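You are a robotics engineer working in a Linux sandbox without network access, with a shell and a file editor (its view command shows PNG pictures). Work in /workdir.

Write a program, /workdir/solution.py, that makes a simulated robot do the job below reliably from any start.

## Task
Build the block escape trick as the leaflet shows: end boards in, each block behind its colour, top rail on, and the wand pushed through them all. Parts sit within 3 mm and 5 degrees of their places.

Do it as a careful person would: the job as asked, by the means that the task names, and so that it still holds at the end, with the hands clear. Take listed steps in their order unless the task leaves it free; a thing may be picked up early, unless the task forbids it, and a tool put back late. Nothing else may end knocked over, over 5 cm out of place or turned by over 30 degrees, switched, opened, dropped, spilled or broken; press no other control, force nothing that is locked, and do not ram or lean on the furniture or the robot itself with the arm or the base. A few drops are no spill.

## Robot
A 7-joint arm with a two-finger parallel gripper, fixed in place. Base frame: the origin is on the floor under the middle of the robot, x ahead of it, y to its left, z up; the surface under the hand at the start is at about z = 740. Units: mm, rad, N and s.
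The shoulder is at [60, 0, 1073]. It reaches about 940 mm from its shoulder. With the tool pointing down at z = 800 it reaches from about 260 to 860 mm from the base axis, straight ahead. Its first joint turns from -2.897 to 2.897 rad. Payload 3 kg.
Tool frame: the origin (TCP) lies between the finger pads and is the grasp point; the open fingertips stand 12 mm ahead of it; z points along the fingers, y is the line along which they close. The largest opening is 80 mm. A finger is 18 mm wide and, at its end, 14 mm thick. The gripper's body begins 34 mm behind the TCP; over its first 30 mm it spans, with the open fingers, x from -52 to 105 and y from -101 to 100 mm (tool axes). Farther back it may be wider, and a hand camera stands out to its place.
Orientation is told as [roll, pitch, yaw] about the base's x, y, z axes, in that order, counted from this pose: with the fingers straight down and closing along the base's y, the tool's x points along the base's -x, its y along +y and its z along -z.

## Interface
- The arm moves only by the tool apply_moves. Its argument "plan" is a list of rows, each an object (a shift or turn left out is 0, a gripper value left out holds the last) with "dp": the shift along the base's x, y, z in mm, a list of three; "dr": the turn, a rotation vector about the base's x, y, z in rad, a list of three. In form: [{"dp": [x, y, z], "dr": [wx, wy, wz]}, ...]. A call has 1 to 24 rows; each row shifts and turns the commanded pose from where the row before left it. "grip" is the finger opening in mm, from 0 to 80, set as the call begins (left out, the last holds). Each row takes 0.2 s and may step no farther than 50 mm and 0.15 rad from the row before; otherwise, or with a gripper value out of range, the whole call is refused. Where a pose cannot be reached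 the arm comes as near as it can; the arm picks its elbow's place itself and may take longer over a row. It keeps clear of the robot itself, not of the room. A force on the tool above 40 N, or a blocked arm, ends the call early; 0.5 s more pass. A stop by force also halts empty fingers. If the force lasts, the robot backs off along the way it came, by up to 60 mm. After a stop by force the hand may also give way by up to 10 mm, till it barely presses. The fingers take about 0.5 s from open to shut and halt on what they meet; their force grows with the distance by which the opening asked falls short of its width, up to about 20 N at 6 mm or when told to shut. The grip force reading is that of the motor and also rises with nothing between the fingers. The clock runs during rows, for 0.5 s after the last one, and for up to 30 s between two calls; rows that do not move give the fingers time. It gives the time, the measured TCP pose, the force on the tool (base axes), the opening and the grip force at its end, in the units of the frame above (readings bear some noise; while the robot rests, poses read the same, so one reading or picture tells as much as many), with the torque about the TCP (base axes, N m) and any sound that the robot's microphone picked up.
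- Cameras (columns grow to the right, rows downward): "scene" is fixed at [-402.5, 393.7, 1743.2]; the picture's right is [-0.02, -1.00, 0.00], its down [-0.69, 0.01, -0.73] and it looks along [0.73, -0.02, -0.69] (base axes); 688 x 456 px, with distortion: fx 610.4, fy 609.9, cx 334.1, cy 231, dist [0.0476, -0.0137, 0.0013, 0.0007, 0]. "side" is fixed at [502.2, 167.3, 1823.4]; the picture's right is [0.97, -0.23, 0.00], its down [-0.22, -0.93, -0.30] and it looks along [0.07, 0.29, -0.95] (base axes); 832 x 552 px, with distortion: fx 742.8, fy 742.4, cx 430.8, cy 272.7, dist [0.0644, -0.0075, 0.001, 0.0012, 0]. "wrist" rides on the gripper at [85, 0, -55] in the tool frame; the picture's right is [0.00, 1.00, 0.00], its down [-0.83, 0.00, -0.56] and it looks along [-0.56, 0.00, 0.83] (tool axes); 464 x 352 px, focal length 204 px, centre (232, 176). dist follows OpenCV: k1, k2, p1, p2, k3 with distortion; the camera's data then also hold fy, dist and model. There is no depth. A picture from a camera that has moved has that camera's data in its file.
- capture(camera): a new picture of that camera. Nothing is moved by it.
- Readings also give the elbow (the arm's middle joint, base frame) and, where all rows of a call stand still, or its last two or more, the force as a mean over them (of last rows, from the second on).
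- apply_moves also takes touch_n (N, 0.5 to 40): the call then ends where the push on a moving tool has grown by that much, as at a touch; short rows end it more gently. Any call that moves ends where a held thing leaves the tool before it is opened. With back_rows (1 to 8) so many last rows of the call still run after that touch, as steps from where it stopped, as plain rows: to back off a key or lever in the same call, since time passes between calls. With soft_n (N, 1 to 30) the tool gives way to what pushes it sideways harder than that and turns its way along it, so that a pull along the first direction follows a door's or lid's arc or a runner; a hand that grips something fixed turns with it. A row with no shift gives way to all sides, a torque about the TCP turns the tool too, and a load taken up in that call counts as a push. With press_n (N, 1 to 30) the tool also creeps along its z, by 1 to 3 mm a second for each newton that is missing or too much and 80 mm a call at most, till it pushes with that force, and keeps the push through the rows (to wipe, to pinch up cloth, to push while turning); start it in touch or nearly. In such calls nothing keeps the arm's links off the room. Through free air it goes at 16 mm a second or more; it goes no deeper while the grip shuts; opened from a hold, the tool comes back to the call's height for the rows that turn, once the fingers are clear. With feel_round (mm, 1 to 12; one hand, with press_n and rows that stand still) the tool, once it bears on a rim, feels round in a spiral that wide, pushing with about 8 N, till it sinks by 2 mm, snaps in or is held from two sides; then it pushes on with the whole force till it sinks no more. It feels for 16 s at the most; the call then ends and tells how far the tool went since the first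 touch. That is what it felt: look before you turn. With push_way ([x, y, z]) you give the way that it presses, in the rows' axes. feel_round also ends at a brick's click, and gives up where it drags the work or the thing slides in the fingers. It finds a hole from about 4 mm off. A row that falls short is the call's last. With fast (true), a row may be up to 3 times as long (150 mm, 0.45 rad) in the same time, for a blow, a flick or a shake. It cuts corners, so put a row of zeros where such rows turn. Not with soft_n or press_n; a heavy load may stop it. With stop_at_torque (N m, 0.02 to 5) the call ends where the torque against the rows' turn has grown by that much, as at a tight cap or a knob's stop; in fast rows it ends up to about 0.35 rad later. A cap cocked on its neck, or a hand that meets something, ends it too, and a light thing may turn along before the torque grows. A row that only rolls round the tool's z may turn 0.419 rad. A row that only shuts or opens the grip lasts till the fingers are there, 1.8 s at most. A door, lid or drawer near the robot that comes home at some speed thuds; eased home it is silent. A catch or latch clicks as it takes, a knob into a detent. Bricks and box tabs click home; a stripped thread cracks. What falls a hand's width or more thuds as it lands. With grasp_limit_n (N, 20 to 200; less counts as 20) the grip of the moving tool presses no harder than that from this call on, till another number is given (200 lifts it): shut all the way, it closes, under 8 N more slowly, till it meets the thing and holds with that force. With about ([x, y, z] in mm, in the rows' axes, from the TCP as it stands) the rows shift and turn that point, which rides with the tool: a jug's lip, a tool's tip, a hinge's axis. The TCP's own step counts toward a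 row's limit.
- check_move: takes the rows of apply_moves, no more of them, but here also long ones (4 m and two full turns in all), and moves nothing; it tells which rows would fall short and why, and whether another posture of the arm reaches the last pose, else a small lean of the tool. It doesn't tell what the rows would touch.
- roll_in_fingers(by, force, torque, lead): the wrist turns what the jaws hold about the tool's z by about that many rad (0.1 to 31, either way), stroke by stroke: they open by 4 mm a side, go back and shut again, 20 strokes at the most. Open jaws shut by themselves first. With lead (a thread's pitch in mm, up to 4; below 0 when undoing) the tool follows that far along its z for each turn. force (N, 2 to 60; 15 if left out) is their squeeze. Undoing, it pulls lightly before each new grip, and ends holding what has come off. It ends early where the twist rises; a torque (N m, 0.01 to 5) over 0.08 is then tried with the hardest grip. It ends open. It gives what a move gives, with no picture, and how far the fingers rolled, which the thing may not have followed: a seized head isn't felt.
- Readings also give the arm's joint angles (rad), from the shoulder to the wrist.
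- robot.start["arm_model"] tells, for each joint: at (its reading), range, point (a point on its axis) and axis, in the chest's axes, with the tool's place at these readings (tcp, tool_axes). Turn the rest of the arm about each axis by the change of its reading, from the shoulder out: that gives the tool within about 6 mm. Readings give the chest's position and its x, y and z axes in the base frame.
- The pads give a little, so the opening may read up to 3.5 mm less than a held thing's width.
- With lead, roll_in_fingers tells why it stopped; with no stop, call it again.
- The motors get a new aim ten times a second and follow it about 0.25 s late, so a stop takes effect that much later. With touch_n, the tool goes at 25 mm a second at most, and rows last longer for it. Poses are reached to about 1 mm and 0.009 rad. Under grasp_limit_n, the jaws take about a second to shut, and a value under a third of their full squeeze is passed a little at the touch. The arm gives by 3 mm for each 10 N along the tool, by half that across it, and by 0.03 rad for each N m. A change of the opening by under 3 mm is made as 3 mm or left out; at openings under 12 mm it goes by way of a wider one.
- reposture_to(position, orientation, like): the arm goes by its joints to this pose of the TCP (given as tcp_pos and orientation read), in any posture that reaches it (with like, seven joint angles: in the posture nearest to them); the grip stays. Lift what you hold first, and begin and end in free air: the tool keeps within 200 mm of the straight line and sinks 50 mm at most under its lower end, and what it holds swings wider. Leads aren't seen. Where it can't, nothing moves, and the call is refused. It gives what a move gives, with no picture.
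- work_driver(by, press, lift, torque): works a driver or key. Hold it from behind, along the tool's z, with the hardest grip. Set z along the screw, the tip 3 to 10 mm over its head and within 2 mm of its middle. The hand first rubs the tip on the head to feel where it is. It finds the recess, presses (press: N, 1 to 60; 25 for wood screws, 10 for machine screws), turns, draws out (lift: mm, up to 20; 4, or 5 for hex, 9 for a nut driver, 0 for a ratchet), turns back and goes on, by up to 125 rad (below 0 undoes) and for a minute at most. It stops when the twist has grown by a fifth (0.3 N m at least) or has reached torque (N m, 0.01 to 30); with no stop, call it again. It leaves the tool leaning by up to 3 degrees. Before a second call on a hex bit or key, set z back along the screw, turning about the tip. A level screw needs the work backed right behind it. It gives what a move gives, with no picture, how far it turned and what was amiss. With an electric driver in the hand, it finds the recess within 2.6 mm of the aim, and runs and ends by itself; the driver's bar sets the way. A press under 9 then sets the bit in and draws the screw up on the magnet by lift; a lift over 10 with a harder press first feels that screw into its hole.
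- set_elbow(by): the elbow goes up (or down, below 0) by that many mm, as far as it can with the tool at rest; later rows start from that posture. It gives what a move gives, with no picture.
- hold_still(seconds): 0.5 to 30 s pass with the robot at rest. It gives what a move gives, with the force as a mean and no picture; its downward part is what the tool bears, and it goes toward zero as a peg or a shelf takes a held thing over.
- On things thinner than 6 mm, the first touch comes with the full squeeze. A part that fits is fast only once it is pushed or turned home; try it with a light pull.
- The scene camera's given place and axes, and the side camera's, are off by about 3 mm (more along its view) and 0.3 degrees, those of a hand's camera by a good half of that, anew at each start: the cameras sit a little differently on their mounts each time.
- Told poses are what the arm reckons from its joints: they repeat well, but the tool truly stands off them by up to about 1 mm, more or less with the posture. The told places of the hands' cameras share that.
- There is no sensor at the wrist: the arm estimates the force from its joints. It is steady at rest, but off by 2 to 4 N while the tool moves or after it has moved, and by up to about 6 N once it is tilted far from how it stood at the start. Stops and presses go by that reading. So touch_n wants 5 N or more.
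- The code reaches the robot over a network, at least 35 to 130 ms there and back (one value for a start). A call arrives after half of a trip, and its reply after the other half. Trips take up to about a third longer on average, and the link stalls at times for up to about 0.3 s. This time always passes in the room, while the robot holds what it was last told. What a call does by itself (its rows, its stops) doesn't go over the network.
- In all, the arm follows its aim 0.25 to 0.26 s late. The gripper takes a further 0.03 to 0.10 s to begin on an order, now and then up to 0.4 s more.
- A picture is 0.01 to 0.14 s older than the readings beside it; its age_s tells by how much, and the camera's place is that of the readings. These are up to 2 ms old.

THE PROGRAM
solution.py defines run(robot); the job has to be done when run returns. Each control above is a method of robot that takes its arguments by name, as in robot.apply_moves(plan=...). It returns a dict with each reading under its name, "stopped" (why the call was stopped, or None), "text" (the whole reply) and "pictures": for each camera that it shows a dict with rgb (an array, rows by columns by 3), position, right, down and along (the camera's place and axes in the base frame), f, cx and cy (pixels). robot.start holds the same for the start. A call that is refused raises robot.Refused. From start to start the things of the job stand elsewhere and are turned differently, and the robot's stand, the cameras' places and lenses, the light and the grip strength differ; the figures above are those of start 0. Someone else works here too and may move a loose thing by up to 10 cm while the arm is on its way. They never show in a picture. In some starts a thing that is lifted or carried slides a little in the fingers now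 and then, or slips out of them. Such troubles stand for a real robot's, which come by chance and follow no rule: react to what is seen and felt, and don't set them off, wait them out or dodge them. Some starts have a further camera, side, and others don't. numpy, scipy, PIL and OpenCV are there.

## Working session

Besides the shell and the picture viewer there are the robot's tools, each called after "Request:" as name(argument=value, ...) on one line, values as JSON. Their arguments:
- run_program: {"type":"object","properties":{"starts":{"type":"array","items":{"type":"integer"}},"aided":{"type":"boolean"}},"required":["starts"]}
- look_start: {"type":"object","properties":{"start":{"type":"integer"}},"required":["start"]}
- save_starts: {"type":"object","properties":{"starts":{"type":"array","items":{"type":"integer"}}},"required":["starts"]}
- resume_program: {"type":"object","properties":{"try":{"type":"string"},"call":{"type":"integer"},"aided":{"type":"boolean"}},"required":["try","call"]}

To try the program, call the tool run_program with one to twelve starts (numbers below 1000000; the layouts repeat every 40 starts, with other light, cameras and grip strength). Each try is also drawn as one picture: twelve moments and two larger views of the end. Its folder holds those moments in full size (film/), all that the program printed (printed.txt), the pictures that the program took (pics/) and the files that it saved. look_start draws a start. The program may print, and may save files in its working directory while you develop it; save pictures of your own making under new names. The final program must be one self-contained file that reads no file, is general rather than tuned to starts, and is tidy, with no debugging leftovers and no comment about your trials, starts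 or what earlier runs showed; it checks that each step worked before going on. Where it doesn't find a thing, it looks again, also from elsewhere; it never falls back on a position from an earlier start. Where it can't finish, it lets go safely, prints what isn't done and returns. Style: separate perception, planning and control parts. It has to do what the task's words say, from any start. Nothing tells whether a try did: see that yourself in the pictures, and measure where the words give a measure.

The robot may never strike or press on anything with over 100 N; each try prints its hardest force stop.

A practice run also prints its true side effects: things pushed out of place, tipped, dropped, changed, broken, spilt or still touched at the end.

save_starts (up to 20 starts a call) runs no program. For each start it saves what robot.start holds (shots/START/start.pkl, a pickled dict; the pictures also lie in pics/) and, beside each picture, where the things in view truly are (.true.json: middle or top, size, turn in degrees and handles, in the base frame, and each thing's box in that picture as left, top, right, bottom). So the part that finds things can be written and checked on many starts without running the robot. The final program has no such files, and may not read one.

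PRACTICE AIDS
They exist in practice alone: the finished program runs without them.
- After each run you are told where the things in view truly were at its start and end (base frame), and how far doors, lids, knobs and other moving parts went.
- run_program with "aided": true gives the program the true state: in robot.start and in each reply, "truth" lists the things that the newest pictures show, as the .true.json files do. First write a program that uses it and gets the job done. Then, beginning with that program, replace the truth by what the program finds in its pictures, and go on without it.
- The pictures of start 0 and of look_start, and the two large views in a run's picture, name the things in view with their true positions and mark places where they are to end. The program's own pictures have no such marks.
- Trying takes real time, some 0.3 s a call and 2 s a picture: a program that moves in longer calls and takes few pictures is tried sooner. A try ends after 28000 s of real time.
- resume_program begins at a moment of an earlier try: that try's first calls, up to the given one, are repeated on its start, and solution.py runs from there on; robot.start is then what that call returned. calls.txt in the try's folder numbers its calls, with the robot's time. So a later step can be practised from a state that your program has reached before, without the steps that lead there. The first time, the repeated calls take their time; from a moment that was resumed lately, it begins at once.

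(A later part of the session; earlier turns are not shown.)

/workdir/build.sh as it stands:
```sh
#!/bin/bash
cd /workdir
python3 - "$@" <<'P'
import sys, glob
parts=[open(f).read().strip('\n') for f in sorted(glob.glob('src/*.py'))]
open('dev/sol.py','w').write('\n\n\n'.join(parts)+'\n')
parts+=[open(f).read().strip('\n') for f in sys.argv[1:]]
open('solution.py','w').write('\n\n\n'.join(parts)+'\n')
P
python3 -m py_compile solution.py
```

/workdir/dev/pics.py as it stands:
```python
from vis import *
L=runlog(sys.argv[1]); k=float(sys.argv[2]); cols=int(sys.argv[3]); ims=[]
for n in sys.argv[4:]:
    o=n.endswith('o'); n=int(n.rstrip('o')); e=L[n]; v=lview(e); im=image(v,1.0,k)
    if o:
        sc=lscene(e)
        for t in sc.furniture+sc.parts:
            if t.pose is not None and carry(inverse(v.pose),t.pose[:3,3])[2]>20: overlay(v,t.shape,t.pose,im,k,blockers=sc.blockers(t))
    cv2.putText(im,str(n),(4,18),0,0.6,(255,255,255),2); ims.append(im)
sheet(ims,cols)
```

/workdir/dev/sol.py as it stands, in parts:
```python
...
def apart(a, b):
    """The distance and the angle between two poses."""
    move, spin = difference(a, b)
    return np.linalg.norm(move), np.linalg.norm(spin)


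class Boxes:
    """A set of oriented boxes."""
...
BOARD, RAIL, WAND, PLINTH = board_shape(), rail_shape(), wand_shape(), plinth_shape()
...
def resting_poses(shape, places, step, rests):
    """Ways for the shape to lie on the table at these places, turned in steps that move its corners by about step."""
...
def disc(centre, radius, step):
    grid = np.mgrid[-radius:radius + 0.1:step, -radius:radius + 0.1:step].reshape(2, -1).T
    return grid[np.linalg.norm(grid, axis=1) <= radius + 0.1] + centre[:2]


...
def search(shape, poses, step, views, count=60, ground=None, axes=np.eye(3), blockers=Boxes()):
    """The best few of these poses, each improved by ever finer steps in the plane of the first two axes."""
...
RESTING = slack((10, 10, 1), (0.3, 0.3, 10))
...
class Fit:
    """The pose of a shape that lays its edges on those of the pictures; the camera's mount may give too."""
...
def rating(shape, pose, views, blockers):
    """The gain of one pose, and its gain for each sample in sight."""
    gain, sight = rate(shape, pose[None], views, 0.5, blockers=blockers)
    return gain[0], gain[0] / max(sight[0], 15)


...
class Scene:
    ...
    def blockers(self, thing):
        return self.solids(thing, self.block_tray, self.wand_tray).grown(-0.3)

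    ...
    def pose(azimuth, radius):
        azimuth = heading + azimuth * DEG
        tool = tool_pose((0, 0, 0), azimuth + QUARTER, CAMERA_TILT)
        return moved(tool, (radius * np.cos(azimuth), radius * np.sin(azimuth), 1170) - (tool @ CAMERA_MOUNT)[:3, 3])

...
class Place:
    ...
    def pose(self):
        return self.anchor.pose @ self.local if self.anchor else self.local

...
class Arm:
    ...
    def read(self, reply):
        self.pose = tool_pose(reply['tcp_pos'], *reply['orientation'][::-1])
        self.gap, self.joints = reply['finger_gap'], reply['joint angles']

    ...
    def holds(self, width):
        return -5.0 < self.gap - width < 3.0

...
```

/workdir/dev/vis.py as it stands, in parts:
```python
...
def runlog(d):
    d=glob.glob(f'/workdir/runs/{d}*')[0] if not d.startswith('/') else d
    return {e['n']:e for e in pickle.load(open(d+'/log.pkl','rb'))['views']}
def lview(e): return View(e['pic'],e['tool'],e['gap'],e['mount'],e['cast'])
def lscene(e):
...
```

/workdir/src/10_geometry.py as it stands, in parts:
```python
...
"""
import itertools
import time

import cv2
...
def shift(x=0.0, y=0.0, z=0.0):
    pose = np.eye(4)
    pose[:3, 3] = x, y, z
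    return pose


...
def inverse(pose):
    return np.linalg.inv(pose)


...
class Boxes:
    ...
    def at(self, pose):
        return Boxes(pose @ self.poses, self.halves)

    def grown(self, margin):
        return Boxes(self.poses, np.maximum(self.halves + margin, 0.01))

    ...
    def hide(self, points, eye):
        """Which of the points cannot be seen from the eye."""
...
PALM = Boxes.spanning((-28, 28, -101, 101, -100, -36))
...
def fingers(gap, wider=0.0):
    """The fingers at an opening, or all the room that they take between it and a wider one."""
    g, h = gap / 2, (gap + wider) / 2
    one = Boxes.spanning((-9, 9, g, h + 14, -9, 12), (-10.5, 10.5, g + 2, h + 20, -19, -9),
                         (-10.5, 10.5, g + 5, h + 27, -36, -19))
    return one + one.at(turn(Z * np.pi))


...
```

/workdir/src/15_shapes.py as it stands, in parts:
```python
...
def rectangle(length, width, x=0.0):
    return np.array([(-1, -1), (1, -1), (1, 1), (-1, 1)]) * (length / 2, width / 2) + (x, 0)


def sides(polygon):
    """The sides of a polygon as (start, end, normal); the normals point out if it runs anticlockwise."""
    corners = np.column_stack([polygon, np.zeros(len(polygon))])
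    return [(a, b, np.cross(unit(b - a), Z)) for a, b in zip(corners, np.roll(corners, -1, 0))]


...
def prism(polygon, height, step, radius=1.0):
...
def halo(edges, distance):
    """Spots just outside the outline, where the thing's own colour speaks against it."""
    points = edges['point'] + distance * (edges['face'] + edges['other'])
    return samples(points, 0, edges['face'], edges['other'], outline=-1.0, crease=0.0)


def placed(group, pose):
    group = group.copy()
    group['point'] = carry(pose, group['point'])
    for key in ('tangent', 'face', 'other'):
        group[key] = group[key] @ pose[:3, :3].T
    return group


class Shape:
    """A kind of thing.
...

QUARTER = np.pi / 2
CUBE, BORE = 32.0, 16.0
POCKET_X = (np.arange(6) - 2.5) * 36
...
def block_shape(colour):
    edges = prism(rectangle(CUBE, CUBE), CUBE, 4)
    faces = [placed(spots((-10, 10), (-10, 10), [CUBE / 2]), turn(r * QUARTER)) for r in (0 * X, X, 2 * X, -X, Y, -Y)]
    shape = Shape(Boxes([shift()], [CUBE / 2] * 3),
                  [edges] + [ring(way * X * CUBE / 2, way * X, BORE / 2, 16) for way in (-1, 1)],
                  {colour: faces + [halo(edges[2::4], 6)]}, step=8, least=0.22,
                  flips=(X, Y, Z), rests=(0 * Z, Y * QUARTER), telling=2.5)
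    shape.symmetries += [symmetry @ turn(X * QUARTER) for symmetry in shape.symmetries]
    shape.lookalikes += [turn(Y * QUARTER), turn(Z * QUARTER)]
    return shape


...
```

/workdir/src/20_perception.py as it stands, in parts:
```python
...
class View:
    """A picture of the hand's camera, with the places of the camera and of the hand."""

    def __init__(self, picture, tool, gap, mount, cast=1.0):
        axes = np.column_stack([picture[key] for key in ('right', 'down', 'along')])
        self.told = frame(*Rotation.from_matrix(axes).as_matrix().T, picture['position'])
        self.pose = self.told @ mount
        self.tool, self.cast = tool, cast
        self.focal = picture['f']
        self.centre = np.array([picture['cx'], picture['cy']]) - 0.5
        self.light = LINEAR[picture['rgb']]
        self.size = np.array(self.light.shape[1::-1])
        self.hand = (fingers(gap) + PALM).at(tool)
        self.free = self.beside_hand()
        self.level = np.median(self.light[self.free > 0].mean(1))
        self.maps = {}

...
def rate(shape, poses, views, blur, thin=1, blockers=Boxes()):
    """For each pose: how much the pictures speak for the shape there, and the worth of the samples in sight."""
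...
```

View /workdir/v/m.png

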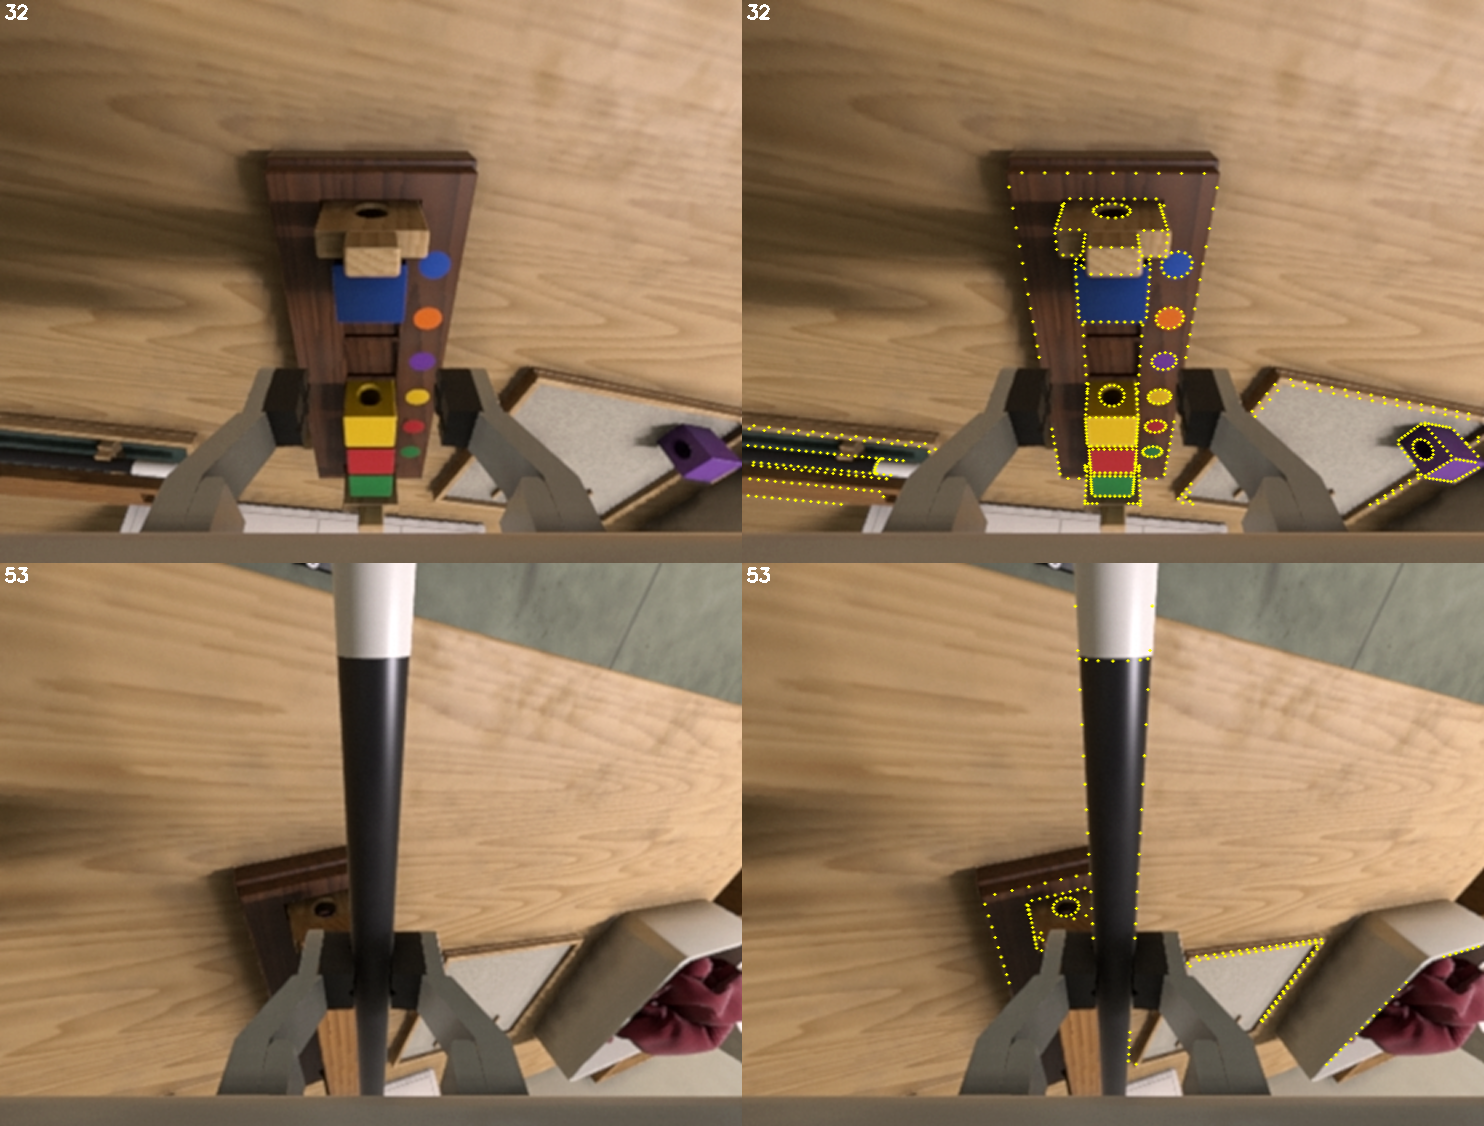

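```bash
cd /workdir/dev; cat > t8.py <<'E'
from vis import *
L=runlog('011_start0')
print(L[21]['truth'][:3])
for ns in ((54,55),(56,57),(58,59)):
    sc=lscene(L[ns[-1]]); vs=[lview(L[n]) for n in ns]; P=sc.plinth.pose.copy()
    poses=resting_poses(PLINTH,disc(P[:2,3],140,16),1.4*16,PLINTH.rests)
    b=search(PLINTH,poses,16,vs)
    sc.wand.pose=None
    for p in b[:3]: print(ns,apart(p,P),rating(PLINTH,p,vs,sc.blockers(sc.plinth)))
    f=Fit(PLINTH,P,vs,RESTING,sc.blockers(sc.plinth)); print('true',rating(PLINTH,P,vs,sc.blockers(sc.plinth)),rating(PLINTH,P,vs,Boxes()),f.match,f.seen,apart(f.pose,P))
E
python3 t8.py; python3 pics.py 011_start0 1.0 3 54o 55o 56o 57o 21o 25o
```

```text
[{'name': 'weighted plinth', 'centre': [506.0, 374.0, 755.0], 'size': [280.0, 100.0, 30.0], 'yaw': -124.0, 'tilt': 0, 'foot_top_z': [740.0, 770.0]}, {'name': 'green block', 'centre': [420.0, 612.0, 762.0], 'size': [32.0, 32.0, 32.0], 'yaw': -54.0, 'tilt': 0, 'foot_top_z': [746.0, 778.0]}, {'name': 'red block', 'centre': [537.0, 419.0, 829.0], 'size': [32.0, 32.0, 32.0], 'yaw': -124.0, 'tilt': 1, 'foot_top_z': [813.0, 845.0]}]
(54, 55) (np.float64(1.669304681846866), np.float64(0.013449969488328986)) (np.float64(75.33501942916172), np.float64(0.2455691789102011))
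(54, 55) (np.float64(6.3055221664754635), np.float64(0.10144084537903107)) (np.float64(56.7140120994206), np.float64(0.21191894921685375))
(54, 55) (np.float64(44.564207787998185), np.float64(0.034403524151924346)) (np.float64(-8.929407772092318), np.float64(-0.03285442158734099))
true (np.float64(69.91477070647713), np.float64(0.2261481383260384)) (np.float64(8.888191576758368), np.float64(0.013713421658366715)) 0.4444724387920364 234.5 (np.float64(1.0170041520528832), np.float64(0.0031806543328687644))
(56, 57) (np.float64(46.421391986106244), np.float64(0.006533035285945228)) (np.float64(12.444272578686274), np.float64(0.0355815498658886))
(56, 57) (np.float64(46.5222510383881), np.float64(0.005691640624031198)) (np.float64(12.25789618503617), np.float64(0.03505250612659828))
(56, 57) (np.float64(46.41386489478113), np.float64(0.005600455188715482)) (np.float64(12.155905792591469), np.float64(0.03465879857324657))
true (np.float64(12.955875832002633), np.float64(0.08122332173408979)) (np.float64(-81.62520725495648), np.float64(-0.12484982953861669)) 0.4183023872756431 125.5 (np.float64(1.2108780036977578), np.float64(0.0024728743270813415))
(58, 59) (np.float64(33.26703313412313), np.float64(0.08956661714380512)) (np.float64(18.98233866847805), np.float64(0.0800527736633911))
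(58, 59) (np.float64(33.444904009760315), np.float64(0.09042266328292592)) (np.float64(17.803334491766158), np.float64(0.07525203169604981))
(58, 59) (np.float64(52.75110919858903), np.float64(0.03759075578611836)) (np.float64(20.976190562603712), np.float64(0.0937493590402207))
true (np.float64(73.02642079781292), np.float64(0.2551747728395573)) (np.float64(25.77772185162891), np.float64(0.04192550677731126)) 0.47905831408295463 206.0 (np.float64(1.8473903263625526), np.float64(0.00340407817310067))
```

View /workdir/v/m.png

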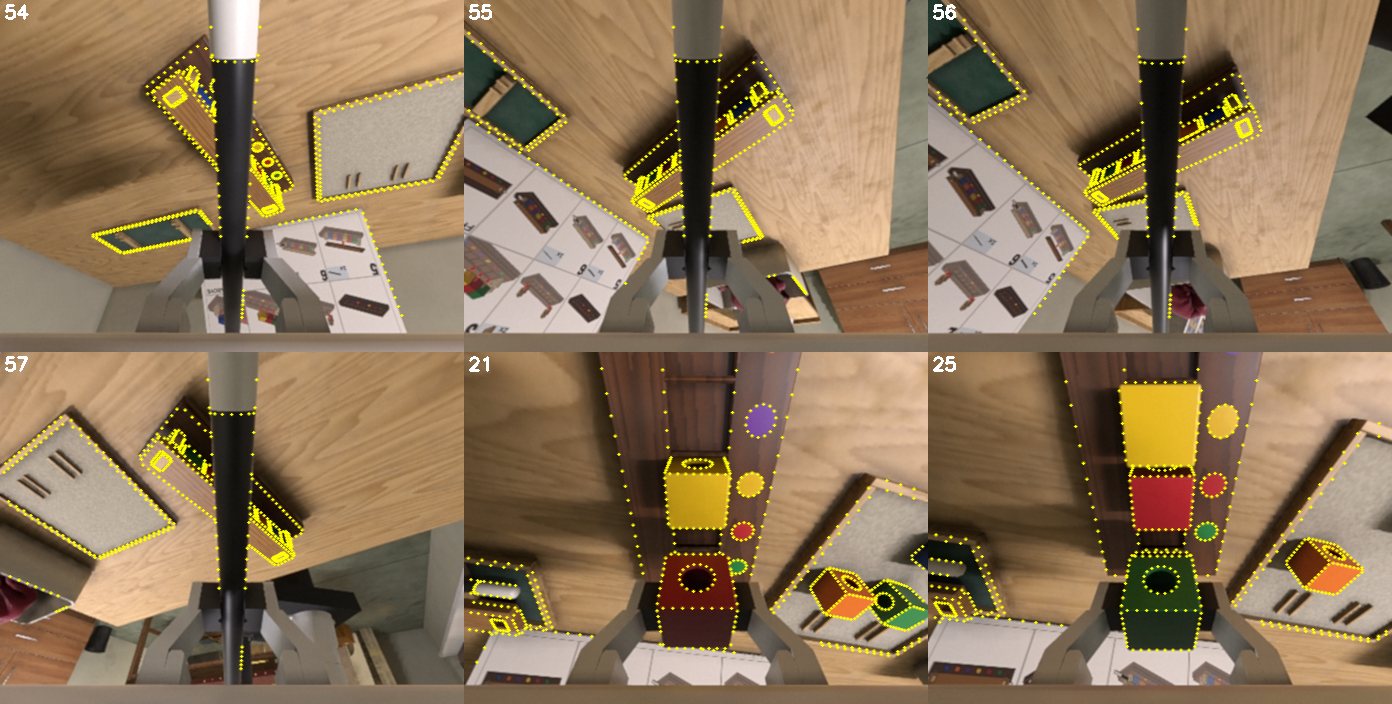

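```bash
cd /workdir; ls runs/011_start0; sed -n 74,86p runs/011_start0/calls.txt | cut -c1-330; sed -n 97,122p runs/011_start0/calls.txt | cut -c1-250
```

```text
calls.txt
film
film.png
log.pkl
pics
printed.txt
solution.py
74 135.2 s apply_moves
75 135.3 s capture
76 136.3 s apply_moves
77 138.8 s apply_moves
78 140.1 s apply_moves
79 141.6 s apply_moves
80 142.6 s apply_moves
81 142.7 s capture
82 143.7 s apply_moves
83 146.1 s apply_moves
84 147.5 s apply_moves
85 148.9 s apply_moves
86 150.4 s apply_moves
97 166.0 s apply_moves
98 168.4 s apply_moves
99 169.6 s apply_moves
100 171.0 s apply_moves
101 171.8 s apply_moves
102 172.9 s apply_moves
103 173.0 s capture
104 174.0 s apply_moves
105 176.2 s apply_moves
106 177.5 s apply_moves
107 178.9 s apply_moves
108 179.7 s apply_moves
109 180.7 s apply_moves
110 180.8 s capture
111 181.8 s apply_moves
112 184.2 s apply_moves
113 185.5 s apply_moves
114 186.9 s apply_moves
115 187.7 s apply_moves
116 188.8 s apply_moves
117 188.9 s capture
118 189.9 s apply_moves
119 192.1 s apply_moves
120 193.1 s apply_moves
121 194.6 s apply_moves
122 196.0 s apply_moves
```

```bash
cd /workdir; python3 - <<'E'
import re
def sub(f,a,b,n=1):
    s=open(f).read(); assert s.count(a)>=1,(f,a); assert n!=1 or s.count(a)==1,(f,a,s.count(a)); open(f,'w').write(s.replace(a,b))
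g='src/10_geometry.py'; sh='src/15_shapes.py'; p='src/20_perception.py'
sub(g,"import itertools\nimport time\n","import itertools\n")
sub(sh,"{colour: faces + [halo(edges[2::4], 6)]}","{colour: faces + [halo(prism(rectangle(CUBE, CUBE), CUBE, 16), 6)]}")
sub(sh,'''QUARTER = np.pi / 2
CUBE''','''def joined(members, step, least):
    """One shape made of several, given with their poses, less the samples that are hidden from most sides."""
    solids = sum((shape.solids.at(pose) for shape, pose in members), Boxes())
    eyes = [300 * np.array([np.cos(side), np.sin(side), 1.3]) for side in np.arange(8) * np.pi / 4]

    def exposed(group, pose):
        group = placed(group, pose)
        return group[np.mean([solids.grown(-0.6).hide(group['point'], eye) for eye in eyes], axis=0) < 0.7]

    colours = {}
    for shape, pose in members:
        for colour, group in shape.colours.items():
            colours.setdefault(colour, []).append(exposed(group, pose))
    return Shape(solids, [exposed(shape.edges, pose) for shape, pose in members], colours, step, least, flips=(), telling=1.0)


QUARTER = np.pi / 2
CUBE''')
sub(p,'''    """A picture of the hand's camera, with the places of the camera and of the hand."""

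    def __init__(self, picture, tool, gap, mount, cast=1.0):''','''    """A picture of the hand's camera, with the places of the camera and of the hand with what it holds."""

    def __init__(self, picture, tool, gap, mount, cast=1.0, held=Boxes()):''')
sub(p,"self.hand = (fingers(gap) + PALM).at(tool)","self.hand = (fingers(gap) + PALM + held).at(tool)")
E
./build.sh; cd dev; cat > t8.py <<'E'
from vis import *
import time
def whole(sc,e):
    mem=[sc.plinth]+[t for t,(n,p,s) in zip(sc.furniture+sc.parts,e['poses']) if s]
    return mem,joined([(t.shape,inverse(sc.plinth.pose)@t.pose) for t in mem],16,0.2)
def mview(e):
    sc=lscene(e); held=sc.held.shape.solids.at(inverse(e['load'][1])) if e['load'] else Boxes()
    return View(e['pic'],e['tool'],e['gap'],e['mount'],e['cast'],held)
def rt(W,P,vs,bl):
    g,s=rate(W,P[None],vs,0.5,blockers=bl+W.solids.at(P).grown(-0.6)); return g[0]/max(s[0],15),s[0]
if __name__=='__main__':
  for run in ('011_start0','011_start5'):
    L=runlog(run)
    for n in sorted(L):
        e=L[n]
        if n<11 or n>60: continue
        sc=lscene(e); mem,W=whole(sc,e); v=mview(e); P=sc.plinth.pose
        bl=sc.solids(*mem,sc.block_tray,sc.wand_tray,getattr(sc,'held',None)).grown(-.3)
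        q,s=rt(W,P,[v],bl)
        if s>40: print(run,n,len(mem),'q%.2f s%.0f'%(q,s),'moved',np.array([rt(W,P@shift(*d),[v],bl)[0] for d in ((5,0,0),(-12,0,0),(0,5,0),(25,10,0))]))
  L=runlog('011_start0')
  for ns in ((54,55),(56,57),(58,59),(60,61)):
    e=L[ns[-1]]; sc=lscene(e); vs=[mview(L[n]) for n in ns]; P=sc.plinth.pose.copy(); mem,W=whole(sc,e); t0=time.time()
    poses=resting_poses(W,disc(P[:2,3]+(37,-45),140,16),1.4*16,W.rests)
    b=search(W,poses,16,vs)
    for p in b[:3]: print(ns,np.array(apart(p,P)),rt(W,p,vs,Boxes()),time.time()-t0)
E
python3 t8.py
```

```text
011_start0 12 1 q0.64 s110 moved [ 0.23 -0.12  0.24 -0.09]
011_start0 13 2 q0.61 s139 moved [ 0.22 -0.13  0.26 -0.06]
011_start0 15 2 q0.61 s108 moved [ 0.17 -0.07  0.21 -0.04]
011_start0 16 3 q0.57 s143 moved [ 0.17 -0.13  0.22 -0.08]
011_start0 18 3 q0.60 s100 moved [ 0.28 -0.04  0.22  0.02]
011_start0 19 4 q0.54 s181 moved [ 0.16 -0.04  0.17 -0.13]
011_start0 21 4 q0.61 s100 moved [ 0.14 -0.09  0.19 -0.08]
011_start0 22 4 q0.60 s99 moved [ 0.13 -0.08  0.22 -0.09]
011_start0 23 5 q0.52 s134 moved [ 0.14 -0.06  0.14 -0.14]
011_start0 25 5 q0.59 s76 moved [ 0.09 -0.13  0.19 -0.11]
011_start0 26 5 q0.58 s78 moved [ 0.13 -0.13  0.2  -0.11]
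011_start0 27 5 q0.58 s76 moved [ 0.11 -0.13  0.2  -0.09]
011_start0 28 5 q0.60 s79 moved [ 0.11 -0.13  0.19 -0.11]
011_start0 29 6 q0.56 s82 moved [ 0.08 -0.11  0.12 -0.24]
011_start0 31 6 q0.54 s48 moved [ 0.1  -0.13  0.07 -0.15]
011_start0 32 7 q0.56 s148 moved [ 0.11 -0.15  0.15 -0.31]
011_start0 33 6 q0.57 s157 moved [ 0.19 -0.12  0.2  -0.29]
011_start0 34 6 q0.52 s50 moved [ 0.13 -0.14  0.1  -0.18]
011_start0 35 7 q0.57 s149 moved [ 0.15 -0.14  0.21 -0.3 ]
011_start0 36 6 q0.57 s157 moved [ 0.11 -0.14  0.17 -0.28]
011_start0 37 6 q0.52 s51 moved [ 0.09 -0.13  0.08 -0.13]
011_start0 38 7 q0.58 s149 moved [ 0.14 -0.14  0.18 -0.3 ]
011_start0 39 7 q0.55 s46 moved [ 0.09 -0.18  0.06 -0.21]
011_start0 40 7 q0.64 s60 moved [ 0.09 -0.19  0.17 -0.18]
011_start0 41 8 q0.60 s143 moved [ 0.08 -0.16  0.17 -0.33]
011_start0 43 8 q0.64 s71 moved [ 0.07 -0.18  0.11 -0.21]
011_start0 44 8 q0.64 s72 moved [ 0.03 -0.2   0.15 -0.23]
011_start0 45 9 q0.63 s109 moved [ 0.11 -0.18  0.17 -0.32]
011_start0 51 10 q0.46 s154 moved [ 0.25 -0.01 -0.   -0.27]
011_start0 54 10 q0.46 s98 moved [ 0.   -0.11  0.21 -0.16]
011_start0 55 10 q0.21 s72 moved [-0.1   0.01  0.01 -0.08]
011_start0 56 10 q0.24 s74 moved [-0.09 -0.04  0.04 -0.1 ]
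011_start0 57 10 q0.31 s64 moved [0.12 0.05 0.04 0.  ]
011_start0 58 10 q0.39 s48 moved [-0.09 -0.35 -0.27 -0.2 ]
011_start0 59 10 q0.18 s52 moved [-0.09  0.    0.03 -0.11]
011_start0 60 10 q0.52 s75 moved [ 0.03 -0.12  0.2  -0.27]
011_start5 12 1 q0.54 s75 moved [ 0.18 -0.16  0.17 -0.11]
011_start5 13 1 q0.56 s75 moved [ 0.16 -0.18  0.15 -0.12]
011_start5 14 1 q0.58 s77 moved [ 0.15 -0.18  0.16 -0.12]
011_start5 15 2 q0.34 s114 moved [ 0.08 -0.19  0.06 -0.19]
011_start5 16 2 q0.41 s78 moved [ 0.3  -0.02  0.08 -0.08]
011_start5 17 2 q0.30 s106 moved [ 0.07 -0.01  0.07  0.03]
011_start5 18 3 q0.46 s136 moved [ 0.11 -0.04  0.11  0.06]
011_start5 20 3 q0.40 s207 moved [ 0.13 -0.14  0.07 -0.09]
011_start5 21 4 q0.44 s215 moved [ 0.15 -0.12  0.1  -0.1 ]
011_start5 23 4 q0.46 s82 moved [ 0.01 -0.19  0.08 -0.19]
011_start5 24 5 q0.44 s189 moved [ 0.   -0.22  0.04 -0.23]
011_start5 26 5 q0.36 s65 moved [ 0.   -0.16 -0.12 -0.35]
011_start5 27 6 q0.41 s157 moved [ 0.05 -0.19 -0.06 -0.24]
011_start5 29 6 q0.57 s64 moved [ 0.06 -0.16  0.03 -0.09]
011_start5 30 7 q0.47 s91 moved [ 0.   -0.22  0.01 -0.17]
011_start5 31 7 q0.50 s52 moved [ 0.16 -0.04 -0.01 -0.14]
011_start5 32 7 q0.58 s72 moved [ 0.   -0.31  0.02 -0.24]
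011_start5 33 8 q0.45 s108 moved [ 0.02 -0.28 -0.04 -0.28]
011_start5 35 8 q0.57 s74 moved [-0.08 -0.29  0.08 -0.28]
011_start5 36 9 q0.49 s105 moved [ 0.01 -0.32 -0.01 -0.3 ]
011_start5 37 8 q0.48 s106 moved [-0.04 -0.3   0.02 -0.27]
011_start5 38 8 q0.57 s71 moved [-0.08 -0.29  0.04 -0.34]
011_start5 39 9 q0.50 s98 moved [-0.04 -0.32 -0.   -0.31]
011_start5 40 8 q0.50 s104 moved [ 0.02 -0.28  0.05 -0.27]
011_start5 41 8 q0.56 s71 moved [ 0.01 -0.27  0.01 -0.24]
011_start5 42 8 q0.57 s87 moved [ 0.05 -0.24  0.13 -0.21]
011_start5 44 8 q0.57 s84 moved [ 0.08 -0.15  0.06 -0.16]
011_start5 45 8 q0.61 s73 moved [ 0.01 -0.2   0.05 -0.28]
011_start5 46 9 q0.59 s111 moved [ 0.08 -0.2   0.07 -0.34]
011_start5 49 10 q0.31 s154 moved [-0.1  -0.16 -0.17 -0.28]
011_start5 50 10 q0.35 s68 moved [ 0.09 -0.15  0.03 -0.17]
011_start5 53 11 q0.31 s56 moved [-0.19 -0.17 -0.19 -0.19]
011_start5 55 11 q0.44 s57 moved [-0.06 -0.1  -0.07 -0.21]
(54, 55) [1.33 0.01] (np.float64(0.4073648717396845), np.float64(170.42825436592102)) 1.048233985900879
(54, 55) [1.01 0.01] (np.float64(0.4188362555554192), np.float64(170.3303666114807)) 1.052056074142456
(54, 55) [2.45 3.14] (np.float64(0.14713554792719175), np.float64(172.82736200094223)) 1.0555331707000732
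(56, 57) [0.83 0.  ] (np.float64(0.2813014296370074), np.float64(139.7280222773552)) 0.8767566680908203
(56, 57) [24.11  0.22] (np.float64(0.028860402345898463), np.float64(131.38173171132803)) 0.8807902336120605
(56, 57) [24.53  0.22] (np.float64(0.01705012959559532), np.float64(134.031220279634)) 0.8847558498382568
(58, 59) [2.54 0.01] (np.float64(0.3358949091614673), np.float64(106.5612695813179)) 0.8090529441833496
(58, 59) [33.25  0.06] (np.float64(-0.07836420815387289), np.float64(58.07461315393448)) 0.8134646415710449
(58, 59) [30.65  3.14] (np.float64(0.0033189328385777304), np.float64(148.349507689476)) 0.8176274299621582
(60, 61) [217.41   2.77] (np.float64(0.1581124236275586), np.float64(34.34101319313049)) 0.9217078685760498
(60, 61) [189.6   3.1] (np.float64(0.08002338534583472), np.float64(24.586692929267883)) 0.9255385398864746
(60, 61) [204.11   2.71] (np.float64(0.08095964395988678), np.float64(36.774192810058594)) 0.9291706085205078
```

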